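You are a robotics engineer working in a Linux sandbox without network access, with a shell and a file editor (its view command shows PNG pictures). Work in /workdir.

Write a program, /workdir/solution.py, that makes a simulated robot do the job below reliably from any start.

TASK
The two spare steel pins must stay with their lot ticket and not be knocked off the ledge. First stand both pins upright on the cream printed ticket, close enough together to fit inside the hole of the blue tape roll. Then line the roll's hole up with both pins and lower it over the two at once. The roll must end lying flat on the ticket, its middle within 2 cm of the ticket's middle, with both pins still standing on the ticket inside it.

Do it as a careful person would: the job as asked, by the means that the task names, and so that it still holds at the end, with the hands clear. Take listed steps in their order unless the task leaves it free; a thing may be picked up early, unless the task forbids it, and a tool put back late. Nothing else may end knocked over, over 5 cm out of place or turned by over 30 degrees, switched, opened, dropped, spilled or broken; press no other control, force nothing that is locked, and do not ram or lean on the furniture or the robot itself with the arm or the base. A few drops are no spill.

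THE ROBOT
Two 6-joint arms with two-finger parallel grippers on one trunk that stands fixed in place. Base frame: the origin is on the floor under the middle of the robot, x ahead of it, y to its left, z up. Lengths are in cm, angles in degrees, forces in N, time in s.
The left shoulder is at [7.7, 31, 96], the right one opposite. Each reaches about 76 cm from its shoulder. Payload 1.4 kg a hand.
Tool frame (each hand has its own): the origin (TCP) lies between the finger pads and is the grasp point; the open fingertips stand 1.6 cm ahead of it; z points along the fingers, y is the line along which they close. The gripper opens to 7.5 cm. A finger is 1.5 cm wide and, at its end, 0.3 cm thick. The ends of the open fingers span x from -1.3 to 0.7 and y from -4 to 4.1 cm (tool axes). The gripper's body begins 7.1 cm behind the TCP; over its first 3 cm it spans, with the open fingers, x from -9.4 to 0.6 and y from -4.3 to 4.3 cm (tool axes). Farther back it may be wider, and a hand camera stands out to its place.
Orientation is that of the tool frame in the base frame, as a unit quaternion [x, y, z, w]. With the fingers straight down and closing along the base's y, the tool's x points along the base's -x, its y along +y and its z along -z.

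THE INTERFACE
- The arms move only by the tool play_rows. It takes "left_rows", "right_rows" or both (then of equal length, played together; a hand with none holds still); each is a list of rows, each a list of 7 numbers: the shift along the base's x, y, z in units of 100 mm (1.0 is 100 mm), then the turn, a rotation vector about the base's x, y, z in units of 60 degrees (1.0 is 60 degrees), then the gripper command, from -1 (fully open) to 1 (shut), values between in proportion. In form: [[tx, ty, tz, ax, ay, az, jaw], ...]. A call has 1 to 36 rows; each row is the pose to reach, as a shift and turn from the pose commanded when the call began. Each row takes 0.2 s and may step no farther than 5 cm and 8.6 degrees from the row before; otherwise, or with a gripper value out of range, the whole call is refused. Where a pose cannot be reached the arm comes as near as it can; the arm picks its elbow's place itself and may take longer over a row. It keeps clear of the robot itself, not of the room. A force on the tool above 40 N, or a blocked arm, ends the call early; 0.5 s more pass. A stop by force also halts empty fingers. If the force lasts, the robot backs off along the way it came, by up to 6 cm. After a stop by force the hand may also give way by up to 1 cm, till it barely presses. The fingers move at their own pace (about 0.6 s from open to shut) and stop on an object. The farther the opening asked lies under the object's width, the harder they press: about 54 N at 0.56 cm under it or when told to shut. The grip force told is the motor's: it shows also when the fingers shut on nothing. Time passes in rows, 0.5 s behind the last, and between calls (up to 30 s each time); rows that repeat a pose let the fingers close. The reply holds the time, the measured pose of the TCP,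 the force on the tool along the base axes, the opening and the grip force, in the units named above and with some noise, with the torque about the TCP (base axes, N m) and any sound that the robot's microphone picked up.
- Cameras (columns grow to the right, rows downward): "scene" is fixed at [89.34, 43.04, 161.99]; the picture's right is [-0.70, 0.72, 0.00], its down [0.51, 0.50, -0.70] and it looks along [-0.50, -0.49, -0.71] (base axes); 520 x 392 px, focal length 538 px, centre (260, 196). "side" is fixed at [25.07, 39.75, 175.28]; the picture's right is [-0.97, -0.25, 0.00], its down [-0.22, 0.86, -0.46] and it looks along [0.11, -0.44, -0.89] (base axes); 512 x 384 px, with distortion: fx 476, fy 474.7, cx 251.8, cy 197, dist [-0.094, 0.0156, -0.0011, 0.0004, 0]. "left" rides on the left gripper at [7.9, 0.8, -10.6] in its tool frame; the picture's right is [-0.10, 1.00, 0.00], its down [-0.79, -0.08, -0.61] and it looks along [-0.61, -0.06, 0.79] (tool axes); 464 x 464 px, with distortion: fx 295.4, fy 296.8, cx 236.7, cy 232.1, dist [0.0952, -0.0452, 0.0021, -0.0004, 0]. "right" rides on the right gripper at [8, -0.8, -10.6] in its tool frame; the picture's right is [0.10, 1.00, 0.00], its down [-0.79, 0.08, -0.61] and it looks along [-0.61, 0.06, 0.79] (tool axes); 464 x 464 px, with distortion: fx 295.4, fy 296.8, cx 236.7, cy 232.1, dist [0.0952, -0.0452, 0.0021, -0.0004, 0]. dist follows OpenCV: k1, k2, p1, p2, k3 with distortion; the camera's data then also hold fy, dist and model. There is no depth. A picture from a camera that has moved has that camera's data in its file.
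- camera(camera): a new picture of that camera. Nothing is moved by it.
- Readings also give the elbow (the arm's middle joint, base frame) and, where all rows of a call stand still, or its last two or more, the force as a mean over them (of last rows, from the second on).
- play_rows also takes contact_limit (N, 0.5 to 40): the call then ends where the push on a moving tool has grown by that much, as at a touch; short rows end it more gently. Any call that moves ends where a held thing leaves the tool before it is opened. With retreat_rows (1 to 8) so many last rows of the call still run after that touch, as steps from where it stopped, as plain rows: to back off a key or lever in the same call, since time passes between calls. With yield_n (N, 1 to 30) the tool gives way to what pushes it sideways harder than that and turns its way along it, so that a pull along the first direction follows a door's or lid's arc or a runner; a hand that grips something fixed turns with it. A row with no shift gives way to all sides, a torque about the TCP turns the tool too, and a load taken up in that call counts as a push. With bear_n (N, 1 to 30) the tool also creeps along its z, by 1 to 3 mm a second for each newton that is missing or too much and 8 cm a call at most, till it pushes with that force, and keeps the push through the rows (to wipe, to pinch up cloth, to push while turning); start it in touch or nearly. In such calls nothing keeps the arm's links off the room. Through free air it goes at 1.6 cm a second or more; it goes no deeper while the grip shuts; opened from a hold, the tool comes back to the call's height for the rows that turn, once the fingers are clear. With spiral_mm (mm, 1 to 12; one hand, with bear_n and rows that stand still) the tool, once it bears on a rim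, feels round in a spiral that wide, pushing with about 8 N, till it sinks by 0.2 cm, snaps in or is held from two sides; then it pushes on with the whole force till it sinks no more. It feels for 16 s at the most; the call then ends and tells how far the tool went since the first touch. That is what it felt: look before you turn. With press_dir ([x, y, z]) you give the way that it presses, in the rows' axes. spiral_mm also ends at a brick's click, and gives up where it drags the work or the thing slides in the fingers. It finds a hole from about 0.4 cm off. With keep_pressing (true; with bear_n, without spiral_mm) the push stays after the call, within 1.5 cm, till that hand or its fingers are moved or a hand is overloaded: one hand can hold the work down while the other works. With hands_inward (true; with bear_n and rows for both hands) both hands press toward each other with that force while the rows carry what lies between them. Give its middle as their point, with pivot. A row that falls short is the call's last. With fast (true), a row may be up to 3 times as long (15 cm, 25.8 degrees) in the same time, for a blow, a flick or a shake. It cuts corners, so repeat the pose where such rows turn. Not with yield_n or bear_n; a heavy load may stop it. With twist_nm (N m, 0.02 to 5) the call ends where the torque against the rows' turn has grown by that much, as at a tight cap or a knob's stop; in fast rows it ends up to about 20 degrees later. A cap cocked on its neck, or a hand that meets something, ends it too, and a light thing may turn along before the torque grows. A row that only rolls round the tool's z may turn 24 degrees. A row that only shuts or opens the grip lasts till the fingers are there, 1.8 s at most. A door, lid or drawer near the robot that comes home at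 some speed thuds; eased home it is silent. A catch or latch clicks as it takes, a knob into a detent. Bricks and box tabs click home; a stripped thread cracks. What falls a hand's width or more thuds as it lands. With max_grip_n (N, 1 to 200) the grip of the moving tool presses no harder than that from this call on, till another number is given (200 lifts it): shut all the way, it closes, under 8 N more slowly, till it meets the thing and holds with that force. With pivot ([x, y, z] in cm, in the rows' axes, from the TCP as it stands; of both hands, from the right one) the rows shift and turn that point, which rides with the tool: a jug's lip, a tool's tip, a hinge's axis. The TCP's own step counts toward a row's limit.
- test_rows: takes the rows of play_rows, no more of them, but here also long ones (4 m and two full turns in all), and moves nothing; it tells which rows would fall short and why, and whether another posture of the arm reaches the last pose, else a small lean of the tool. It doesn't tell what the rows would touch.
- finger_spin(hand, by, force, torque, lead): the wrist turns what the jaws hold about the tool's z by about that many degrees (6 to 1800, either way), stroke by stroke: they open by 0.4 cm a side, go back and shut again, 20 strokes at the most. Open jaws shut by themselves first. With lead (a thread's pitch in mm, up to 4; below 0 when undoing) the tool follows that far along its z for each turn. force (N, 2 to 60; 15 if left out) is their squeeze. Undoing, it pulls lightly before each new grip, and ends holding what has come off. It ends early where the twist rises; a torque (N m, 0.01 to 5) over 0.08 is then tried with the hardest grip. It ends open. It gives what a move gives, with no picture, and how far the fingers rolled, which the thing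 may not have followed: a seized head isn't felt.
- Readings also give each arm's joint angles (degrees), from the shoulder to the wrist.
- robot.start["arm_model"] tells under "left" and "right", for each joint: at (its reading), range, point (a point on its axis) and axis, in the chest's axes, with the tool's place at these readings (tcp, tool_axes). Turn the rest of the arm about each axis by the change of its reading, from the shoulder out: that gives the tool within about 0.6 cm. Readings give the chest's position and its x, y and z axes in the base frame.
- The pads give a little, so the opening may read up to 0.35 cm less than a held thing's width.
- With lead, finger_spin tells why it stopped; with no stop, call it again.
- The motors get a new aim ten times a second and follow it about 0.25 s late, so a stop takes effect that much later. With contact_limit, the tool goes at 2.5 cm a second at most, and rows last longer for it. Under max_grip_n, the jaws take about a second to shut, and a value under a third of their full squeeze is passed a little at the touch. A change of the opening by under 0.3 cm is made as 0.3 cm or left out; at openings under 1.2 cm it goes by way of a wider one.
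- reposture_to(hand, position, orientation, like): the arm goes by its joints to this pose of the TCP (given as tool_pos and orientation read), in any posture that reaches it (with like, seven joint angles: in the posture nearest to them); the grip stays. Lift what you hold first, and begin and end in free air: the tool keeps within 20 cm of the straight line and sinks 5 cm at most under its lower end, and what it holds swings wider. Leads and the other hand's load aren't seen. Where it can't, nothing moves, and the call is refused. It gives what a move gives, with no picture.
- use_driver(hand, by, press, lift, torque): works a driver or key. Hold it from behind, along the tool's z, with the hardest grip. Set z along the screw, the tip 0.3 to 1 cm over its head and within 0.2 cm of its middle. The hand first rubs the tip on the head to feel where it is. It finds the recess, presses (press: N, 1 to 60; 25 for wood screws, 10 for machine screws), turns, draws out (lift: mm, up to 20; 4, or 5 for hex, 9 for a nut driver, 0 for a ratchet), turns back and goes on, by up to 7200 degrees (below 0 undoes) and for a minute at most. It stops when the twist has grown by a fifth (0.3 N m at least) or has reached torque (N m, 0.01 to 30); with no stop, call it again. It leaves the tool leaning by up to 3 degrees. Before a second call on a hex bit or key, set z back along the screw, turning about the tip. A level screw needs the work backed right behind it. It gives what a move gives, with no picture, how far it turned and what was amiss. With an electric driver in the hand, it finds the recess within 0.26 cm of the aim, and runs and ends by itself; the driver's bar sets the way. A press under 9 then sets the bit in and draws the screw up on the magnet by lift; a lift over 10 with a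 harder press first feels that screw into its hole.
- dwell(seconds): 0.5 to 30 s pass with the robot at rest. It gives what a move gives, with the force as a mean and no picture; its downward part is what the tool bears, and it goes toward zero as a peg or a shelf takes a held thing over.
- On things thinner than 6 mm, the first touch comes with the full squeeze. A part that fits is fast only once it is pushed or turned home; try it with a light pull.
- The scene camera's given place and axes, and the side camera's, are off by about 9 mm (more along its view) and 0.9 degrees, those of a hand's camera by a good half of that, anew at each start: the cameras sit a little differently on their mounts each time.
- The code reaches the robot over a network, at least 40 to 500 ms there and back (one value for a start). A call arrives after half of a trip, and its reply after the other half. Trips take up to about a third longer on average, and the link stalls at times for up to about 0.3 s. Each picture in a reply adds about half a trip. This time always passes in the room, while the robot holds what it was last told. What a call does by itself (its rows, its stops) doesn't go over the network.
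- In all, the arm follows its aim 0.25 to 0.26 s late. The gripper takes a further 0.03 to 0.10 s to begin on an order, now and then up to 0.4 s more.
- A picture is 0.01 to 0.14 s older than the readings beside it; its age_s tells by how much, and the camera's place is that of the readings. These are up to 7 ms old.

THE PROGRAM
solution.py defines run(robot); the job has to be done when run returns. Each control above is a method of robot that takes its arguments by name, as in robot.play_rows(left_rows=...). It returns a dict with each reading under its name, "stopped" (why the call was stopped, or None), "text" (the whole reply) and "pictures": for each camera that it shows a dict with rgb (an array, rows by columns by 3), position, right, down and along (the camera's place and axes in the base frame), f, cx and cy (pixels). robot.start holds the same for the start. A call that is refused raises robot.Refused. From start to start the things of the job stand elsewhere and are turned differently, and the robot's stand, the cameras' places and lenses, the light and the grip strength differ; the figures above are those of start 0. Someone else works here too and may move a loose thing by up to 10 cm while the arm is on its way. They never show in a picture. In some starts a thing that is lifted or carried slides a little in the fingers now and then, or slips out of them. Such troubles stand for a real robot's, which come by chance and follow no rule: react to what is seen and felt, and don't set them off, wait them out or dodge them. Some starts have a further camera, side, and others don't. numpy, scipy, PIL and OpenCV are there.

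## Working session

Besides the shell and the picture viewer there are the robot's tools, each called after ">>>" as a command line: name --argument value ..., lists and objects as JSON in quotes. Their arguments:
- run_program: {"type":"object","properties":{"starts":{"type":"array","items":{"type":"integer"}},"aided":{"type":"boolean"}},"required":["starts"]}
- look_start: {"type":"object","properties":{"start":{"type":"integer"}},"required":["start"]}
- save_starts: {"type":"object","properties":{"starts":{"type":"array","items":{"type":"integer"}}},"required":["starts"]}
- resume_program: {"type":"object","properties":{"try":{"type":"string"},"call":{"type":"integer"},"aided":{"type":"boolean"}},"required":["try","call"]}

Start 0 reads:
time_s: 0.0
left_tool_pos: [26.64, 45.6, 101.71]
left_orientation: [-0.002, 1.0, 0.006, -0.001]
left_force: [0.0, -0.1, -0.3]
left_wrist_torque: [0.0, 0.01, 0.01]
left_width: 7.49
left_gripper_force: 0.2
left_joint angles: [-31.6, 5.2, 0.0, 90.7, 83.8, 90.6, -31.4]
left_elbow: [9.79, 32.29, 122.29]
right_tool_pos: [31.4, -10.93, 97.87]
right_orientation: [-0.002, 1.0, 0.004, -0.001]
right_force: [0.5, 0.5, 0.8]
right_wrist_torque: [0.05, 0.04, -0.02]
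right_width: 7.49
right_gripper_force: 0.0
right_joint angles: [32.4, 17.9, 0.0, 84.1, 77.8, 89.6, 32.2]
right_elbow: [14.52, -24.6, 121.12]
chest position: [0.01, -0.01, 95.99]
chest axes: [[1.0, -0.0002, 0.0], [0.0002, 1.0, 0.0], [0.0, 0.0, 1.0]]
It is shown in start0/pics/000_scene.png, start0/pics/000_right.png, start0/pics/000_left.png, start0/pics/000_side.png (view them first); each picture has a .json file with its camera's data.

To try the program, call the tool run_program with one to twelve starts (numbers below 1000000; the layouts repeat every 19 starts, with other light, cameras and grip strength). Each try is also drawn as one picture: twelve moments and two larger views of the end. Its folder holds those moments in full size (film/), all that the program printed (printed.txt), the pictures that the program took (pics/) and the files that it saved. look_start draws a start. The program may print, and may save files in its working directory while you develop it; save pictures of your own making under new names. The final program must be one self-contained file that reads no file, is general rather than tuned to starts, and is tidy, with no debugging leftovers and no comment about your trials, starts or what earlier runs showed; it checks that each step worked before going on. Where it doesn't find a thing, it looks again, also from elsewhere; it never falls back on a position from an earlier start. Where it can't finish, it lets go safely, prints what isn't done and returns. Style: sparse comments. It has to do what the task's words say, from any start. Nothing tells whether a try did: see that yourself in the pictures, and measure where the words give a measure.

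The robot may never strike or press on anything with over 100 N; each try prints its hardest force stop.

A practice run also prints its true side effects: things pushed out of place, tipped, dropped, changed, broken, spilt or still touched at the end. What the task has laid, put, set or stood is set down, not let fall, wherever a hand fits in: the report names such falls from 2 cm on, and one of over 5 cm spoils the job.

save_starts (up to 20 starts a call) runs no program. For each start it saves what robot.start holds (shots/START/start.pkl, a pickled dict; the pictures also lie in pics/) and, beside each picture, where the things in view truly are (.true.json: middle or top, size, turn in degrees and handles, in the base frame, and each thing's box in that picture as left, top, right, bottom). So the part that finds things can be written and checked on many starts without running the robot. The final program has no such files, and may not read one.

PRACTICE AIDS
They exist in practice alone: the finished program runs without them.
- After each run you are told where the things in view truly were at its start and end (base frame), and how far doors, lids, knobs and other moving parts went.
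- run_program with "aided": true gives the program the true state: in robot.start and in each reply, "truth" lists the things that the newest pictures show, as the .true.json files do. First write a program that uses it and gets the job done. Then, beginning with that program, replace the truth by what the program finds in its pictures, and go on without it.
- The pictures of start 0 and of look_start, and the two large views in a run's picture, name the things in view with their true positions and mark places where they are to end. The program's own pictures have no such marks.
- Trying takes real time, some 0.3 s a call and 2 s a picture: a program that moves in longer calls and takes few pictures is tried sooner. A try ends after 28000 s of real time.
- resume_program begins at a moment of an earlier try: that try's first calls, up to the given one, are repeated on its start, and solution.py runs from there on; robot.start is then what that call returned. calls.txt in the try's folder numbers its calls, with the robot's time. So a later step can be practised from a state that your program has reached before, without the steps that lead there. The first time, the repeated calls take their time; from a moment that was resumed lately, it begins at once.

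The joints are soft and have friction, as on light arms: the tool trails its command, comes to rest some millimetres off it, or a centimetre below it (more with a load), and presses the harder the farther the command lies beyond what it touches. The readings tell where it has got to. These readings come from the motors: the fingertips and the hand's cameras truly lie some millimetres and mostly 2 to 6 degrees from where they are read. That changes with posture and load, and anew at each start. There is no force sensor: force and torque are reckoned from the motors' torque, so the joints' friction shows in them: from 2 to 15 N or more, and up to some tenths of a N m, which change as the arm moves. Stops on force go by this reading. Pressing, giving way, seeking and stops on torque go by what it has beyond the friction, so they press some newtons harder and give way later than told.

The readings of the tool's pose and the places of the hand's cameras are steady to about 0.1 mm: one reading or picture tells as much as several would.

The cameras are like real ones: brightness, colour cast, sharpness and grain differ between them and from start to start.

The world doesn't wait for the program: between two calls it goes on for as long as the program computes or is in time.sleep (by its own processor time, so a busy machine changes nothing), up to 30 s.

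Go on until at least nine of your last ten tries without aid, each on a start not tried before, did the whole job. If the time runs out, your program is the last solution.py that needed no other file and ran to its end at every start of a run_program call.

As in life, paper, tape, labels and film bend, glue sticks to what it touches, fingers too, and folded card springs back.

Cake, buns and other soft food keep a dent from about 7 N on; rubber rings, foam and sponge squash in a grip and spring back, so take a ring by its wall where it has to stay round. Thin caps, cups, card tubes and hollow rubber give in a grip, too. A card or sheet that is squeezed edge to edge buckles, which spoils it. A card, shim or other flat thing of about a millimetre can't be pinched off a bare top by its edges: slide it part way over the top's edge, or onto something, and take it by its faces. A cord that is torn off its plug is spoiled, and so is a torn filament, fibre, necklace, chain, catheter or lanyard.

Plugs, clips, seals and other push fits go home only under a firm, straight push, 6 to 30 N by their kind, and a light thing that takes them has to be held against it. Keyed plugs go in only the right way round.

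```bash
cd /workdir; ls -laR . | head -60; for f in start0/pics/*.json; do echo $f; cat $f; echo; done; nproc; free -g; python3 -V; python3 -c "import cv2, scipy, numpy; print(cv2.__version__, scipy.__version__, numpy.__version__)"; pip list 2>/dev/null
```

```text
.:
total 16
drwxr-xr-x  4 agent agent 4096 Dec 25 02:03 .
drwxr-xr-x 22 root  root  4096 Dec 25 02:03 ..
drwxr-xr-x  2 agent agent 4096 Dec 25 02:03 pics
drwxr-xr-x  3 agent agent 4096 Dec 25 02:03 start0

./pics:
total 8
drwxr-xr-x 2 agent agent 4096 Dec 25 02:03 .
drwxr-xr-x 4 agent agent 4096 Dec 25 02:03 ..

./start0:
total 12
drwxr-xr-x 3 agent agent 4096 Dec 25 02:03 .
drwxr-xr-x 4 agent agent 4096 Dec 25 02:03 ..
drwxr-xr-x 2 agent agent 4096 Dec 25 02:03 pics

./start0/pics:
total 1148
drwxr-xr-x 2 agent agent   4096 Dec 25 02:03 .
drwxr-xr-x 3 agent agent   4096 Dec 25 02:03 ..
-rw-r--r-- 1 agent agent    276 Jan  1  1970 000_left.json
-rw-r--r-- 1 agent agent 287925 Jan  1  1970 000_left.png
-rw-r--r-- 1 agent agent    270 Jan  1  1970 000_right.json
-rw-r--r-- 1 agent agent 310309 Jan  1  1970 000_right.png
-rw-r--r-- 1 agent agent    195 Jan  1  1970 000_scene.json
-rw-r--r-- 1 agent agent 295320 Jan  1  1970 000_scene.png
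-rw-r--r-- 1 agent agent    274 Jan  1  1970 000_side.json
-rw-r--r-- 1 agent agent 248142 Jan  1  1970 000_side.png
start0/pics/000_left.json
{"position": [18.84, 46.23, 112.33], "right": [0.0956, 0.9953, 0.0111], "down": [0.7883, -0.0825, 0.6098], "along": [0.6079, -0.0495, -0.7925], "f": 295.4, "cx": 236.7, "cy": 232.1, "fy": 296.8, "dist": [0.0952, -0.0452, 0.0021, -0.0004, 0], "model": "radial", "age_s": 0.021}
start0/pics/000_right.json
{"position": [23.39, -11.96, 108.5], "right": [-0.1, 0.995, 0.0076], "down": [0.7875, 0.0745, 0.6118], "along": [0.6082, 0.0671, -0.791], "f": 295.4, "cx": 236.7, "cy": 232.1, "fy": 296.8, "dist": [0.0952, -0.0452, 0.0021, -0.0004, 0], "model": "radial", "age_s": 0.042}
start0/pics/000_scene.json
{"position": [89.34, 43.04, 161.99], "right": [-0.6987, 0.7154, 0.0], "down": [0.5088, 0.4969, -0.703], "along": [-0.5029, -0.4912, -0.7112], "f": 538.5, "cx": 260.0, "cy": 196.0, "age_s": 0.041}
start0/pics/000_side.json
{"position": [25.07, 39.75, 175.28], "right": [-0.9687, -0.2482, 0.0], "down": [-0.2207, 0.8615, -0.4573], "along": [0.1135, -0.443, -0.8893], "f": 476.0, "cx": 251.8, "cy": 197.0, "fy": 474.7, "dist": [-0.094, 0.0156, -0.0011, 0.0004, 0], "model": "radial", "age_s": 0.031}
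2
               total        used        free      shared  buff/cache   available
Mem:               3           0           3           0           0           3
Swap:              0           0           0
Python 3.13.15
4.12.0 1.16.1 2.3.5
```

View /workdir/start0/pics/000_scene.png

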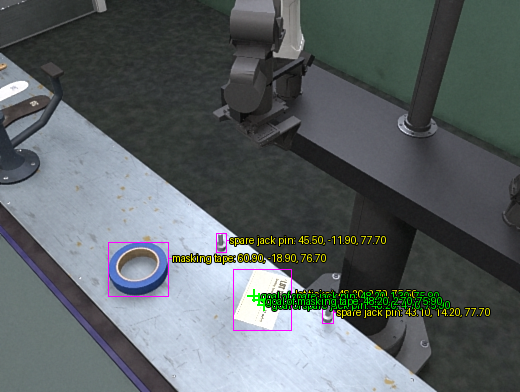

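View /workdir/start0/pics/000_right.png

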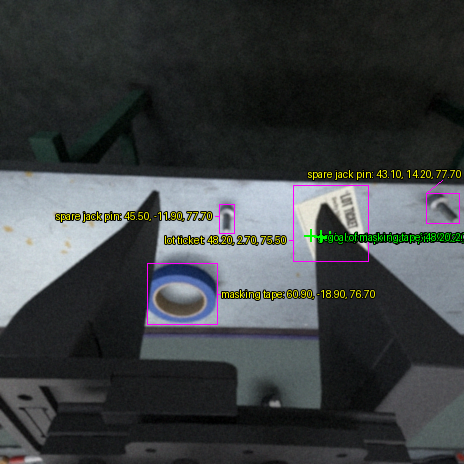

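View /workdir/start0/pics/000_left.png

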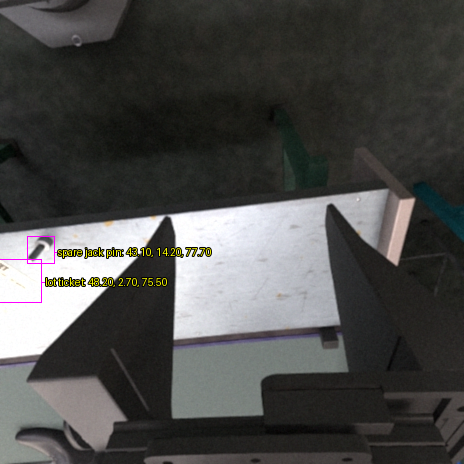

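View /workdir/start0/pics/000_side.png

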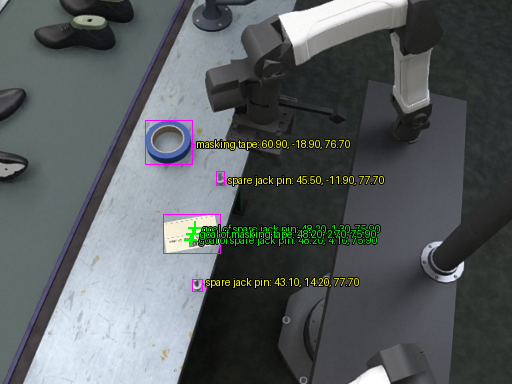

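>>> save_starts --starts '[0,1,2,3,4,5,6,7,8,9,10,11,12,13,14,15,16,17,18,19]'

```text
shots/0: start.pkl, pics/000_scene.true.json, pics/000_right.true.json, pics/000_left.true.json, pics/000_side.true.json
shots/1: start.pkl, pics/000_scene.true.json, pics/000_right.true.json, pics/000_left.true.json, pics/000_side.true.json
shots/2: start.pkl, pics/000_scene.true.json, pics/000_right.true.json, pics/000_left.true.json, pics/000_side.true.json
shots/3: start.pkl, pics/000_scene.true.json, pics/000_right.true.json, pics/000_left.true.json, pics/000_side.true.json
shots/4: start.pkl, pics/000_scene.true.json, pics/000_right.true.json, pics/000_left.true.json, pics/000_side.true.json
shots/5: start.pkl, pics/000_scene.true.json, pics/000_right.true.json, pics/000_left.true.json, pics/000_side.true.json
shots/6: start.pkl, pics/000_scene.true.json, pics/000_right.true.json, pics/000_left.true.json, pics/000_side.true.json
shots/7: start.pkl, pics/000_scene.true.json, pics/000_right.true.json, pics/000_left.true.json, pics/000_side.true.json
shots/8: start.pkl, pics/000_scene.true.json, pics/000_right.true.json, pics/000_left.true.json, pics/000_side.true.json
shots/9: start.pkl, pics/000_scene.true.json, pics/000_right.true.json, pics/000_left.true.json, pics/000_side.true.json
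shots/10: start.pkl, pics/000_scene.true.json, pics/000_right.true.json, pics/000_left.true.json, pics/000_side.true.json
shots/11: start.pkl, pics/000_scene.true.json, pics/000_right.true.json, pics/000_left.true.json, pics/000_side.true.json
shots/12: start.pkl, pics/000_scene.true.json, pics/000_right.true.json, pics/000_left.true.json, pics/000_side.true.json
shots/13: start.pkl, pics/000_scene.true.json, pics/000_right.true.json, pics/000_left.true.json, pics/000_side.true.json
shots/14: start.pkl, pics/000_scene.true.json, pics/000_right.true.json, pics/000_left.true.json, pics/000_side.true.json
shots/15: start.pkl, pics/000_scene.true.json, pics/000_right.true.json, pics/000_left.true.json, pics/000_side.true.json
shots/16: start.pkl, pics/000_scene.true.json, pics/000_right.true.json, pics/000_left.true.json, pics/000_side.true.json
shots/17: start.pkl, pics/000_scene.true.json, pics/000_right.true.json, pics/000_left.true.json, pics/000_side.true.json
shots/18: start.pkl, pics/000_scene.true.json, pics/000_right.true.json, pics/000_left.true.json, pics/000_side.true.json
shots/19: start.pkl, pics/000_scene.true.json, pics/000_right.true.json, pics/000_left.true.json, pics/000_side.true.json
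```

```bash
cd /workdir; ls shots/0 shots/0/pics; cat shots/0/pics/000_scene.true.json; echo; python3 -c "
import pickle
s=pickle.load(open('shots/0/start.pkl','rb'))
for k,v in s.items():
    if k=='pictures':
        for c,p in v.items(): print(c,{kk:(vv if kk!='rgb' else vv.shape) for kk,vv in p.items()})
    else: print(k,':',v)
"
```

```text
shots/0:
pics
start.pkl

shots/0/pics:
000_left.json
000_left.png
000_left.true.json
000_right.json
000_right.png
000_right.true.json
000_scene.json
000_scene.png
000_scene.true.json
000_side.json
000_side.png
000_side.true.json
{"time_s": 0.0, "things": [{"name": "spare jack pin", "centre": [43.1, 14.2, 77.7], "size": [2.0, 2.0, 4.5], "yaw": 0.0, "tilt": 0, "foot_top_z": [75.5, 80.0], "box": [322, 303, 333, 323]}, {"name": "lot ticket", "centre": [48.2, 2.7, 75.5], "size": [12.0, 7.5, 0.1], "yaw": 26.0, "tilt": 0, "foot_top_z": [75.5, 75.6], "box": [233, 269, 291, 330]}, {"name": "spare jack pin", "centre": [45.5, -11.9, 77.7], "size": [2.0, 2.0, 4.5], "yaw": 63.0, "tilt": 0, "foot_top_z": [75.5, 80.0], "box": [216, 233, 226, 252]}, {"name": "masking tape", "centre": [60.9, -18.9, 76.7], "size": [11.2, 11.2, 2.5], "yaw": 70.0, "tilt": 0, "foot_top_z": [75.5, 78.0], "box": [108, 242, 168, 296]}]}
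stopped : None
text : time_s: 0.0
left_tool_pos: [26.64, 45.6, 101.71]
left_orientation: [-0.002, 1.0, 0.006, -0.001]
left_force: [0.0, -0.1, -0.3]
left_wrist_torque: [0.0, 0.01, 0.01]
left_width: 7.49
left_gripper_force: 0.2
left_joint angles: [-31.6, 5.2, 0.0, 90.7, 83.8, 90.6, -31.4]
left_elbow: [9.79, 32.29, 122.29]
right_tool_pos: [31.4, -10.93, 97.87]
right_orientation: [-0.002, 1.0, 0.004, -0.001]
right_force: [0.5, 0.5, 0.8]
right_wrist_torque: [0.05, 0.04, -0.02]
right_width: 7.49
right_gripper_force: 0.0
right_joint angles: [32.4, 17.9, 0.0, 84.1, 77.8, 89.6, 32.2]
right_elbow: [14.52, -24.6, 121.12]
chest position: [0.01, -0.01, 95.99]
chest axes: [[1.0, -0.0002, 0.0], [0.0002, 1.0, 0.0], [0.0, 0.0, 1.0]]
time_s : 0.0
left_tool_pos : [26.64, 45.6, 101.71]
left_orientation : [-0.002, 1.0, 0.006, -0.001]
left_force : [0.0, -0.1, -0.3]
left_wrist_torque : [0.0, 0.01, 0.01]
left_width : 7.49
left_gripper_force : 0.2
left_joint angles : [-31.6, 5.2, 0.0, 90.7, 83.8, 90.6, -31.4]
left_elbow : [9.79, 32.29, 122.29]
right_tool_pos : [31.4, -10.93, 97.87]
right_orientation : [-0.002, 1.0, 0.004, -0.001]
right_force : [0.5, 0.5, 0.8]
right_wrist_torque : [0.05, 0.04, -0.02]
right_width : 7.49
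right_gripper_force : 0.0
right_joint angles : [32.4, 17.9, 0.0, 84.1, 77.8, 89.6, 32.2]
right_elbow : [14.52, -24.6, 121.12]
chest position : [0.01, -0.01, 95.99]
chest axes : [[1.0, -0.0002, 0.0], [0.0002, 1.0, 0.0], [0.0, 0.0, 1.0]]
scene {'position': array([ 89.34,  43.04, 161.99]), 'right': array([-0.6987,  0.7154,  0.    ]), 'down': array([ 0.5088,  0.4969, -0.703 ]), 'along': array([-0.5029, -0.4912, -0.7112]), 'f': 538.5, 'cx': 260.0, 'cy': 196.0, 'age_s': 0.041, 'rgb': (392, 520, 3)}
right {'position': array([ 23.39, -11.96, 108.5 ]), 'right': array([-0.1   ,  0.995 ,  0.0076]), 'down': array([0.7875, 0.0745, 0.6118]), 'along': array([ 0.6082,  0.0671, -0.791 ]), 'f': 295.4, 'cx': 236.7, 'cy': 232.1, 'fy': 296.8, 'dist': array([ 0.0952, -0.0452,  0.0021, -0.0004,  0.    ]), 'model': 'radial', 'age_s': 0.042, 'rgb': (464, 464, 3)}
left {'position': array([ 18.84,  46.23, 112.33]), 'right': array([0.0956, 0.9953, 0.0111]), 'down': array([ 0.7883, -0.0825,  0.6098]), 'along': array([ 0.6079, -0.0495, -0.7925]), 'f': 295.4, 'cx': 236.7, 'cy': 232.1, 'fy': 296.8, 'dist': array([ 0.0952, -0.0452,  0.0021, -0.0004,  0.    ]), 'model': 'radial', 'age_s': 0.021, 'rgb': (464, 464, 3)}
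side {'position': array([ 25.07,  39.75, 175.28]), 'right': array([-0.9687, -0.2482,  0.    ]), 'down': array([-0.2207,  0.8615, -0.4573]), 'along': array([ 0.1135, -0.443 , -0.8893]), 'f': 476.0, 'cx': 251.8, 'cy': 197.0, 'fy': 474.7, 'dist': array([-0.094 ,  0.0156, -0.0011,  0.0004,  0.    ]), 'model': 'radial', 'age_s': 0.031, 'rgb': (384, 512, 3)}
arm_model : {'left': {'at': [-31.59, 5.24, 0.0, 90.74, 83.75, 90.64, -31.43], 'range': [[-148.0, 173.0], [-88.0, 118.0], [0.0, 0.0], [2.0, 175.0], [-88.0, 88.0], [2.0, 178.0], [-118.0, 118.0]], 'point': [[6.0, 30.0, -4.09], [7.7, 31.05, 0.0], [7.7, 31.05, 0.0], [9.76, 32.31, 26.29], [31.04, 45.4, 29.71], [34.44, 47.49, 22.33], [31.07, 45.46, 18.78]], 'axis': [[0.0, 0.0, -1.0], [-0.5239, 0.8518, 0.0], [0.0, 0.0, 0.0], [-0.5239, 0.8518, 0.0], [-0.5239, 0.8518, 0.0], [0.8518, 0.5239, 0.0048], [0.0017, -0.012, 0.9999]], 'slides': [False, False, False, False, False, False, False], 'tcp': [26.65, 45.61, 5.69], 'tool_axes': [[-1.0, -0.0029, 0.0017], [-0.0029, 0.9999, 0.012], [-0.0017, 0.012, -0.9999]]}, 'right': {'at': [32.39, 17.88, 0.0, 84.1, 77.82, 89.58, 32.18], 'range': [[-148.0, 173.0], [-88.0, 118.0], [0.0, 0.0], [2.0, 175.0], [-88.0, 88.0], [2.0, 178.0], [-118.0, 118.0]], 'point': [[6.0, -30.0, -4.09], [7.69, -28.93, 0.0], [7.69, -28.93, 0.0], [14.53, -24.58, 25.12], [35.82, -11.08, 25.91], [39.18, -8.95, 18.52], [35.84, -11.04, 14.98]], 'axis': [[0.0, 0.0, 1.0], [-0.5357, 0.8444, 0.0], [0.0, 0.0, 0.0], [-0.5357, 0.8444, 0.0], [-0.5357, 0.8444, 0.0], [-0.8444, -0.5357, -0.0035], [-0.001, 0.0081, -1.0]], 'slides': [False, False, False, False, False, False, False], 'tcp': [31.43, -10.95, 1.88], 'tool_axes': [[-1.0, -0.0038, 0.001], [-0.0037, 1.0, 0.0081], [-0.001, 0.0081, -1.0]]}}
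```

```bash
cd /workdir; python3 -c "
import pickle,json,glob
for i in range(20):
    s=pickle.load(open(f'shots/{i}/start.pkl','rb'))
    d={}
    print('---',i,list(s['pictures']),s['left_tool_pos'],s['right_tool_pos'],s['chest position'] if 'chest position' in s else '', s['pictures']['scene']['position'])
    for f in sorted(glob.glob(f'shots/{i}/pics/*.true.json')):
        t=json.load(open(f))
        if 'scene' in f: print(json.dumps(t)[:1500])
"
```

```text
--- 0 ['scene', 'right', 'left', 'side'] [26.64, 45.6, 101.71] [31.4, -10.93, 97.87] [0.01, -0.01, 95.99] [ 89.34  43.04 161.99]
{"time_s": 0.0, "things": [{"name": "spare jack pin", "centre": [43.1, 14.2, 77.7], "size": [2.0, 2.0, 4.5], "yaw": 0.0, "tilt": 0, "foot_top_z": [75.5, 80.0], "box": [322, 303, 333, 323]}, {"name": "lot ticket", "centre": [48.2, 2.7, 75.5], "size": [12.0, 7.5, 0.1], "yaw": 26.0, "tilt": 0, "foot_top_z": [75.5, 75.6], "box": [233, 269, 291, 330]}, {"name": "spare jack pin", "centre": [45.5, -11.9, 77.7], "size": [2.0, 2.0, 4.5], "yaw": 63.0, "tilt": 0, "foot_top_z": [75.5, 80.0], "box": [216, 233, 226, 252]}, {"name": "masking tape", "centre": [60.9, -18.9, 76.7], "size": [11.2, 11.2, 2.5], "yaw": 70.0, "tilt": 0, "foot_top_z": [75.5, 78.0], "box": [108, 242, 168, 296]}]}
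--- 1 ['scene', 'right', 'left', 'side'] [32.3, 30.28, 95.63] [26.58, -6.0, 99.81] [0.01, 0.0, 96.02] [109.88   1.62 142.22]
{"time_s": 0.0, "things": [{"name": "spare jack pin", "centre": [41.1, 31.1, 77.7], "size": [2.0, 2.0, 4.5], "yaw": 89.0, "tilt": 0, "foot_top_z": [75.5, 80.0], "box": [427, 222, 441, 246]}, {"name": "lot ticket", "centre": [52.9, 25.7, 75.5], "size": [12.0, 7.5, 0.1], "yaw": -165.0, "tilt": 0, "foot_top_z": [75.5, 75.6], "box": [379, 262, 457, 327]}, {"name": "spare jack pin", "centre": [49.1, -3.9, 77.7], "size": [2.0, 2.0, 4.5], "yaw": -19.0, "tilt": 0, "foot_top_z": [75.5, 80.0], "box": [226, 252, 239, 277]}, {"name": "masking tape", "centre": [57.3, -19.9, 76.7], "size": [11.2, 11.2, 2.5], "yaw": -48.0, "tilt": 0, "foot_top_z": [75.5, 78.0], "box": [86, 273, 163, 341]}]}
--- 2 ['scene', 'right', 'left', 'side'] [28.63, 43.05, 95.52] [32.57, -22.28, 95.66] [-0.01, 0.01, 95.99] [ 70.34  57.45 153.55]
{"time_s": 0.0, "things": [{"name": "spare jack pin", "centre": [50.8, 10.9, 77.7], "size": [2.0, 2.0, 4.5], "yaw": -91.0, "tilt": 0, "foot_top_z": [75.5, 80.0], "box": [225, 326, 237, 348]}, {"name": "lot ticket", "centre": [58.1, -4.1, 75.5], "size": [12.0, 7.5, 0.1], "yaw": 53.0, "tilt": 0, "foot_top_z": [75.5, 75.6], "box": [129, 268, 188, 326]}, {"name": "spare jack pin", "centre": [46.5, -19.3, 77.7], "size": [2.0, 2.0, 4.5], "yaw": -131.0, "tilt": 0, "foot_top_z": [75.5, 80.0], "box": [183, 206, 193, 226]}, {"name": "masking tape", "centre": [40.2, -29.5, 76.7], "size": [11.2, 11.2, 2.5], "yaw": 93.0, "tilt": 0, "foot_top_z": [75.5, 78.0], "box": [171, 161, 222, 202]}]}
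--- 3 ['scene', 'right', 'left', 'side'] [27.49, 44.4, 101.99] [35.63, -16.97, 95.67] [0.01, -0.01, 96.01] [ 43.24  67.06 162.75]
{"time_s": 0.0, "things": [{"name": "spare jack pin", "centre": [37.1, 11.9, 77.7], "size": [2.0, 2.0, 4.5], "yaw": 93.0, "tilt": 0, "foot_top_z": [75.5, 80.0], "box": [240, 304, 251, 324]}, {"name": "lot ticket", "centre": [53.9, 1.7, 75.5], "size": [12.0, 7.5, 0.1], "yaw": -34.0, "tilt": 0, "foot_top_z": [75.5, 75.6], "box": [117, 262, 190, 312]}, {"name": "spare jack pin", "centre": [37.5, -17.8, 77.7], "size": [2.0, 2.0, 4.5], "yaw": -180.0, "tilt": 0, "foot_top_z": [75.5, 80.0], "box": [221, 192, 230, 210]}, {"name": "masking tape", "centre": [57.1, -24.6, 76.7], "size": [11.2, 11.2, 2.5], "yaw": 123.0, "tilt": 0, "foot_top_z": [75.5, 78.0], "box": [111, 171, 162, 213]}]}
--- 4 ['scene', 'right', 'left', 'side'] [35.33, 17.59, 95.68] [35.09, -17.52, 95.66] [-0.0, 0.0, 96.0] [103.03   9.11 132.74]
{"time_s": 0.0, "things": [{"name": "spare jack pin", "centre": [41.5, 5.3, 77.7], "size": [2.0, 2.0, 4.5], "yaw": -169.0, "tilt": 0, "foot_top_z": [75.5, 80.0], "box": [297, 242, 309, 268]}, {"name": "lot ticket", "centre": [53.5, 10.9, 75.5], "size": [12.0, 7.5, 0.1], "yaw": 20.0, "tilt": 0, "foot_top_z": [75.5, 75.6], "box": [297, 290, 371, 362]}, {"name": "spare jack pin", "centre": [38.0, -16.6, 77.7], "size": [2.0, 2.0, 4.5], "yaw": 112.0, "tilt": 0, "foot_top_z": [75.5, 80.0], "box": [178, 216, 190, 240]}, {"name": "masking tape", "centre": [56.2, -10.3, 76.7], "size": [11.2, 11.2, 2.5], "yaw": -80.0, "tilt": 0, "foot_top_z": [75.5, 78.0], "box": [148, 279, 226, 350]}]}
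--- 5 ['scene', 'right', 'left', 'side'] [29.54, 15.56, 100.62] [25.65, -8.98, 101.71] [-0.01, 0.0, 96.0] [106.86 -11.13 133.11]
{"time_s": 0.0, "things": [{"name": "spare jack pin", "centre": [37.8, 11.7, 77.7], "size": [2.0, 2.0, 4.5], "yaw": -114.0, "tilt": 0, "foot_top_z": [75.5, 80.0], "box": [358, 212, 370, 236]}, {"name": "lot ticket", "centre": [57.5, 9.8, 75.5], "size": [12.0, 7.5, 0.1], "yaw": 71.0, "tilt": 0, "foot_top_z": [75.5, 75.6], "box": [336, 289, 420, 342]}, {"name": "spare jack pin", "centre": [38.9, -13.9, 77.7], "size": [2.0, 2.0, 4.5], "yaw": -110.0, "tilt": 0, "foot_top_z": [75.5, 80.0], "box": [220, 219, 232, 243]}, {"name": "masking tape", "centre": [51.2, -27.0, 76.7], "size": [11.2, 11.2, 2.5], "yaw": -147.0, "tilt": 0, "foot_top_z": [75.5, 78.0], "box": [105, 256, 179, 318]}]}
--- 6 ['scene', 'right', 'left', 'side'] [33.46, 21.42, 97.9] [32.11, -9.52, 95.7] [-0.01, -0.0, 95.99] [ 95.18 -29.3  136.17]
{"time_s": 0.0, "things": [{"name": "spare jack pin", "centre": [48.9, 27.4, 77.7], "size": [2.0, 2.0, 4.5], "yaw": 23.0, "tilt": 0, "foot_top_z": [75.5, 80.0], "box": [377, 198, 388, 219]}, {"name": "lot ticket", "centre": [52.5, 13.5, 75.5], "size": [12.0, 7.5, 0.1], "yaw": -141.0, "tilt": 0, "foot_top_z": [75.5, 75.6], "box": [304, 230, 375, 274]}, {"name": "spare jack pin", "centre": [40.4, -8.9, 77.7], "size": [2.0, 2.0, 4.5], "yaw": 89.0, "tilt": 0, "foot_top_z": [75.5, 80.0], "box": [198, 236, 209, 258]}, {"name": "masking tape", "centre": [51.2, -13.3, 76.7], "size": [11.2, 11.2, 2.5], "yaw": -119.0, "tilt": 0, "foot_top_z": [75.5, 78.0], "box": [171, 269, 242, 336]}]}
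--- 7 ['scene', 'right', 'left', 'side'] [28.52, 42.79, 97.43] [31.58, -23.62, 100.99] [-0.0, 0.0, 96.01] [ 90.41 -36.28 156.25]
{"time_s": 0.0, "things": [{"name": "spare jack pin", "centre": [42.1, 0.3, 77.7], "size": [2.0, 2.0, 4.5], "yaw": -62.0, "tilt": 0, "foot_top_z": [75.5, 80.0], "box": [322, 228, 333, 248]}, {"name": "lot ticket", "centre": [53.3, 2.4, 75.5], "size": [12.0, 7.5, 0.1], "yaw": -35.0, "tilt": 0, "foot_top_z": [75.5, 75.6], "box": [344, 256, 391, 320]}, {"name": "spare jack pin", "centre": [42.5, -17.0, 77.7], "size": [2.0, 2.0, 4.5], "yaw": -138.0, "tilt": 0, "foot_top_z": [75.5, 80.0], "box": [237, 262, 249, 283]}, {"name": "masking tape", "centre": [38.8, -35.8, 76.7], "size": [11.2, 11.2, 2.5], "yaw": 19.0, "tilt": 0, "foot_top_z": [75.5, 78.0], "box": [98, 265, 167, 329]}]}
--- 8 ['scene', 'right', 'left', 'side'] [31.14, 11.74, 95.72] [30.28, -13.36, 95.67] [-0.01, -0.01, 95.99] [ 88.54  50.85 170.92]
{"time_s": 0.0, "things": [{"name": "spare jack pin", "centre": [38.4, 8.4, 77.7], "size": [2.0, 2.0, 4.5], "yaw": -40.0, "tilt": 0, "foot_top_z": [75.5, 80.0], "box": [281, 230, 291, 248]}, {"name": "lot ticket", "centre": [50.0, 13.0, 75.5], "size": [12.0, 7.5, 0.1], "yaw": -82.0, "tilt": 0, "foot_top_z": [75.5, 75.6], "box": [227, 262, 297, 321]}, {"name": "spare jack pin", "centre": [48.8, -10.3, 77.7], "size": [2.0, 2.0, 4.5], "yaw": -113.0, "tilt": 0, "foot_top_z": [75.5, 80.0], "box": [187, 206, 197, 223]}, {"name": "masking tape", "centre": [39.7, -21.7, 76.7], "size": [11.2, 11.2, 2.5], "yaw": 153.0, "tilt": 0, "foot_top_z": [75.5, 78.0], "box": [167, 147, 215, 189]}]}
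--- 9 ['scene', 'right', 'left', 'side'] [33.92, 19.65, 95.67] [31.72, -10.06, 95.68] [0.02, 0.0, 95.99] [ 87.74   2.49 148.24]
{"time_s": 0.0, "things": [{"name": "spare jack pin", "centre": [34.1, 10.9, 77.7], "size": [2.0, 2.0, 4.5], "yaw": -48.0, "tilt": 0, "foot_top_z": [75.5, 80.0], "box": [328, 233, 339, 252]}, {"name": "lot ticket", "centre": [51.0, 16.2, 75.5], "size": [12.0, 7.5, 0.1], "yaw": 80.0, "tilt": 0, "foot_top_z": [75.5, 75.6], "box": [325, 304, 403, 365]}, {"name": "spare jack pin", "centre": [38.0, 0.6, 77.7], "size": [2.0, 2.0, 4.5], "yaw": -114.0, "tilt": 0, "foot_top_z": [75.5, 80.0], "box": [273, 244, 283, 264]}, {"name": "masking tape", "centre": [46.1, -21.8, 76.7], "size": [11.2, 11.2, 2.5], "yaw": -1.0, "tilt": 0, "foot_top_z": [75.5, 78.0], "box": [115, 251, 181, 314]}]}
--- 10 ['scene', 'right', 'left', 'side'] [26.66, 45.5, 100.07] [34.84, -18.47, 95.63] [0.03, 0.01, 96.0] [ 67.94 -51.51 150.42]
{"time_s": 0.0, "things": [{"name": "spare jack pin", "centre": [55.5, 14.7, 77.7], "size": [2.0, 2.0, 4.5], "yaw": -128.0, "tilt": 0, "foot_top_z": [75.5, 80.0], "box": [359, 180, 369, 197]}, {"name": "lot ticket", "centre": [55.3, 2.4, 75.5], "size": [12.0, 7.5, 0.1], "yaw": 5.0, "tilt": 0, "foot_top_z": [75.5, 75.6], "box": [308, 207, 371, 253]}, {"name": "spare jack pin", "centre": [42.4, -17.1, 77.7], "size": [2.0, 2.0, 4.5], "yaw": -175.0, "tilt": 0, "foot_top_z": [75.5, 80.0], "box": [236, 253, 246, 271]}, {"name": "masking tape", "centre": [61.6, -14.7, 76.7], "size": [11.2, 11.2, 2.5], "yaw": -37.0, "tilt": 0, "foot_top_z": [75.5, 78.0], "box": [301, 273, 363, 334]}]}
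--- 11 ['scene', 'right', 'left', 'side'] [33.49, 21.01, 95.58] [25.31, -9.88, 102.19] [0.01, 0.01, 95.99] [ 71.72 -38.3  146.59]
{"time_s": 0.0, "things": [{"name": "spare jack pin", "centre": [41.5, 15.0, 77.7], "size": [2.0, 2.0, 4.5], "yaw": 144.0, "tilt": 0, "foot_top_z": [75.5, 80.0], "box": [305, 170, 315, 189]}, {"name": "lot ticket", "centre": [50.9, 13.1, 75.5], "size": [12.0, 7.5, 0.1], "yaw": -61.0, "tilt": 0, "foot_top_z": [75.5, 75.6], "box": [322, 188, 364, 242]}, {"name": "spare jack pin", "centre": [52.5, 0.0, 77.7], "size": [2.0, 2.0, 4.5], "yaw": -154.0, "tilt": 0, "foot_top_z": [75.5, 80.0], "box": [306, 249, 318, 269]}, {"name": "masking tape", "centre": [45.5, -16.8, 76.7], "size": [11.2, 11.2, 2.5], "yaw": -170.0, "tilt": 0, "foot_top_z": [75.5, 78.0], "box": [185, 272, 254, 340]}]}
--- 12 ['scene', 'right', 'left', 'side'] [29.75, 14.69, 98.29] [32.49, -7.72, 95.63] [-0.01, -0.01, 96.0] [ 87.52  51.9  131.32]
{"time_s": 0.0, "things": [{"name": "spare jack pin", "centre": [41.2, 15.8, 77.7], "size": [2.0, 2.0, 4.5], "yaw": -170.0, "tilt": 0, "foot_top_z": [75.5, 80.0], "box": [306, 284, 319, 311]}, {"name": "lot ticket", "centre": [55.1, 17.3, 75.5], "size": [12.0, 7.5, 0.1], "yaw": 143.0, "tilt": 0, "foot_top_z": [75.5, 75.6], "box": [211, 336, 300, 385]}, {"name": "spare jack pin", "centre": [39.2, -19.1, 77.7], "size": [2.0, 2.0, 4.5], "yaw": -127.0, "tilt": 0, "foot_top_z": [75.5, 80.0], "box": [188, 192, 198, 214]}, {"name": "masking tape", "centre": [57.1, -19.1, 76.7], "size": [11.2, 11.2, 2.5], "yaw": 9.0, "tilt": 0, "foot_top_z": [75.5, 78.0], "box": [80, 219, 145, 267]}]}
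--- 13 ['scene', 'right', 'left', 'side'] [32.05, 9.95, 95.71] [34.13, -19.72, 95.64] [0.02, 0.01, 95.99] [ 65.66  34.54 147.83]
{"time_s": 0.0, "things": [{"name": "spare jack pin", "centre": [58.0, 5.6, 77.7], "size": [2.0, 2.0, 4.5], "yaw": -113.0, "tilt": 0, "foot_top_z": [75.5, 80.0], "box": [178, 351, 193, 372]}, {"name": "lot ticket", "centre": [49.6, 5.0, 75.5], "size": [12.0, 7.5, 0.1], "yaw": 18.0, "tilt": 0, "foot_top_z": [75.5, 75.6], "box": [189, 293, 279, 380]}, {"name": "spare jack pin", "centre": [45.0, -18.6, 77.7], "size": [2.0, 2.0, 4.5], "yaw": -118.0, "tilt": 0, "foot_top_z": [75.5, 80.0], "box": [186, 198, 198, 220]}, {"name": "masking tape", "centre": [51.0, -37.8, 76.7], "size": [11.2, 11.2, 2.5], "yaw": -70.0, "tilt": 0, "foot_top_z": [75.5, 78.0], "box": [88, 131, 150, 182]}]}
--- 14 ['scene', 'right', 'left', 'side'] [24.98, 47.35, 101.83] [31.27, -10.91, 95.66] [-0.0, 0.0, 95.98] [ 90.54  15.02 164.96]
{"time_s": 0.0, "things": [{"name": "spare jack pin", "centre": [57.1, 16.9, 77.7], "size": [2.0, 2.0, 4.5], "yaw": -60.0, "tilt": 0, "foot_top_z": [75.5, 80.0], "box": [336, 346, 348, 363]}, {"name": "lot ticket", "centre": [41.8, 11.9, 75.5], "size": [12.0, 7.5, 0.1], "yaw": -176.0, "tilt": 0, "foot_top_z": [75.5, 75.6], "box": [314, 244, 366, 308]}, {"name": "spare jack pin", "centre": [38.6, -7.4, 77.7], "size": [2.0, 2.0, 4.5], "yaw": -177.0, "tilt": 0, "foot_top_z": [75.5, 80.0], "box": [250, 215, 260, 233]}, {"name": "masking tape", "centre": [46.0, -27.0, 76.7], "size": [11.2, 11.2, 2.5], "yaw": 44.0, "tilt": 0, "foot_top_z": [75.5, 78.0], "box": [122, 196, 180, 249]}]}
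--- 15 ['scene', 'right', 'left', 'side'] [26.71, 45.47, 100.0] [37.16, -19.6, 95.63] [0.01, 0.03, 95.98] [ 85.71  68.23 140.25]
{"time_s": 0.0, "things": [{"name": "spare jack pin", "centre": [38.8, 19.6, 77.7], "size": [2.0, 2.0, 4.5], "yaw": 68.0, "tilt": 0, "foot_top_z": [75.5, 80.0], "box": [303, 302, 315, 328]}, {"name": "lot ticket", "centre": [45.9, 2.6, 75.5], "size": [12.0, 7.5, 0.1], "yaw": -177.0, "tilt": 0, "foot_top_z": [75.5, 75.6], "box": [179, 264, 256, 312]}, {"name": "spare jack pin", "centre": [41.6, -17.1, 77.7], "size": [2.0, 2.0, 4.5], "yaw": 73.0, "tilt": 0, "foot_top_z": [75.5, 80.0], "box": [180, 211, 190, 232]}, {"name": "masking tape", "centre": [55.1, -19.8, 76.7], "size": [11.2, 11.2, 2.5], "yaw": 16.0, "tilt": 0, "foot_top_z": [75.5, 78.0], "box": [89, 221, 148, 263]}]}
--- 16 ['scene', 'right', 'left', 'side'] [19.77, 52.42, 102.92] [27.01, -4.22, 95.64] [0.01, -0.0, 96.01] [106.61 -18.78 142.21]
{"time_s": 0.0, "things": [{"name": "spare jack pin", "centre": [50.6, 37.5, 77.7], "size": [2.0, 2.0, 4.5], "yaw": -69.0, "tilt": 0, "foot_top_z": [75.5, 80.0], "box": [363, 200, 373, 219]}, {"name": "lot ticket", "centre": [54.6, 28.4, 75.5], "size": [12.0, 7.5, 0.1], "yaw": 73.0, "tilt": 0, "foot_top_z": [75.5, 75.6], "box": [313, 225, 378, 256]}, {"name": "spare jack pin", "centre": [40.3, 1.6, 77.7], "size": [2.0, 2.0, 4.5], "yaw": -44.0, "tilt": 0, "foot_top_z": [75.5, 80.0], "box": [197, 221, 206, 241]}, {"name": "masking tape", "centre": [56.0, -14.7, 76.7], "size": [11.2, 11.2, 2.5], "yaw": -72.0, "tilt": 0, "foot_top_z": [75.5, 78.0], "box": [110, 289, 179, 353]}]}
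--- 17 ['scene', 'right', 'left', 'side'] [33.27, 20.9, 99.33] [26.83, -4.59, 95.71] [-0.0, 0.0, 96.01] [ 53.86 -57.38 132.58]
{"time_s": 0.0, "things": [{"name": "spare jack pin", "centre": [44.6, 16.4, 77.7], "size": [2.0, 2.0, 4.5], "yaw": 4.0, "tilt": 0, "foot_top_z": [75.5, 80.0], "box": [227, 204, 238, 229]}, {"name": "lot ticket", "centre": [60.3, 13.4, 75.5], "size": [12.0, 7.5, 0.1], "yaw": 74.0, "tilt": 0, "foot_top_z": [75.5, 75.6], "box": [290, 216, 350, 267]}, {"name": "spare jack pin", "centre": [39.9, 2.7, 77.7], "size": [2.0, 2.0, 4.5], "yaw": -130.0, "tilt": 0, "foot_top_z": [75.5, 80.0], "box": [187, 254, 200, 281]}, {"name": "masking tape", "centre": [53.9, -7.2, 76.7], "size": [11.2, 11.2, 2.5], "yaw": 175.0, "tilt": 0, "foot_top_z": [75.5, 78.0], "box": [240, 288, 321, 363]}]}
--- 18 ['scene', 'right', 'left', 'side'] [31.8, 23.28, 95.53] [26.63, -6.09, 95.64] [0.01, 0.01, 96.01] [ 95.61   4.87 136.97]
{"time_s": 0.0, "things": [{"name": "spare jack pin", "centre": [34.7, 13.8, 77.7], "size": [2.0, 2.0, 4.5], "yaw": -178.0, "tilt": 0, "foot_top_z": [75.5, 80.0], "box": [327, 232, 339, 255]}, {"name": "lot ticket", "centre": [48.6, 17.6, 75.5], "size": [12.0, 7.5, 0.1], "yaw": 38.0, "tilt": 0, "foot_top_z": [75.5, 75.6], "box": [318, 282, 407, 357]}, {"name": "spare jack pin", "centre": [34.3, 1.1, 77.7], "size": [2.0, 2.0, 4.5], "yaw": -146.0, "tilt": 0, "foot_top_z": [75.5, 80.0], "box": [256, 227, 267, 250]}, {"name": "masking tape", "centre": [46.3, -14.8, 76.7], "size": [11.2, 11.2, 2.5], "yaw": 174.0, "tilt": 0, "foot_top_z": [75.5, 78.0], "box": [121, 258, 194, 323]}]}
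--- 19 ['scene', 'right', 'left', 'side'] [26.85, 45.77, 95.49] [34.8, -18.51, 95.66] [0.01, 0.02, 95.99] [115.52 -18.34 137.62]
{"time_s": 0.0, "things": [{"name": "spare jack pin", "centre": [43.1, 14.2, 77.7], "size": [2.0, 2.0, 4.5], "yaw": 0.0, "tilt": 0, "foot_top_z": [75.5, 80.0], "box": [300, 188, 310, 209]}, {"name": "lot ticket", "centre": [48.2, 2.7, 75.5], "size": [12.0, 7.5, 0.1], "yaw": 26.0, "tilt": 0, "foot_top_z": [75.5, 75.6], "box": [225, 210, 295, 257]}, {"name": "spare jack pin", "centre": [45.5, -11.9, 77.7], "size": [2.0, 2.0, 4.5], "yaw": 63.0, "tilt": 0, "foot_top_z": [75.5, 80.0], "box": [177, 219, 188, 241]}, {"name": "masking tape", "centre": [60.9, -18.9, 76.7], "size": [11.2, 11.2, 2.5], "yaw": 70.0, "tilt": 0, "foot_top_z": [75.5, 78.0], "box": [120, 271, 192, 335]}]}
```

```bash
cd /workdir; mkdir -p dev view; cat > dev/montage.py <<'E'
import pickle,sys,numpy as np
from PIL import Image
def sheet(cam,ids,out,cols=4,scale=1.0):
    ims=[]
    for i in ids:
        s=pickle.load(open(f'shots/{i}/start.pkl','rb'))
        if cam in s['pictures']:
            ims.append(Image.fromarray(s['pictures'][cam]['rgb']))
    w,h=ims[0].size; w=int(w*scale);h=int(h*scale)
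    rows=(len(ims)+cols-1)//cols
    S=Image.new('RGB',(w*cols,h*rows))
    for k,im in enumerate(ims): S.paste(im.resize((w,h),Image.LANCZOS),((k%cols)*w,(k//cols)*h))
    S.save(out)
if __name__=='__main__':
    sheet('scene',range(0,12),'view/scene_a.png')
    sheet('scene',range(12,20),'view/scene_b.png')
    sheet('right',range(0,12),'view/right_a.png')
    sheet('side',range(0,12),'view/side_a.png')
E
python3 dev/montage.py
```

```text
(no output)
```

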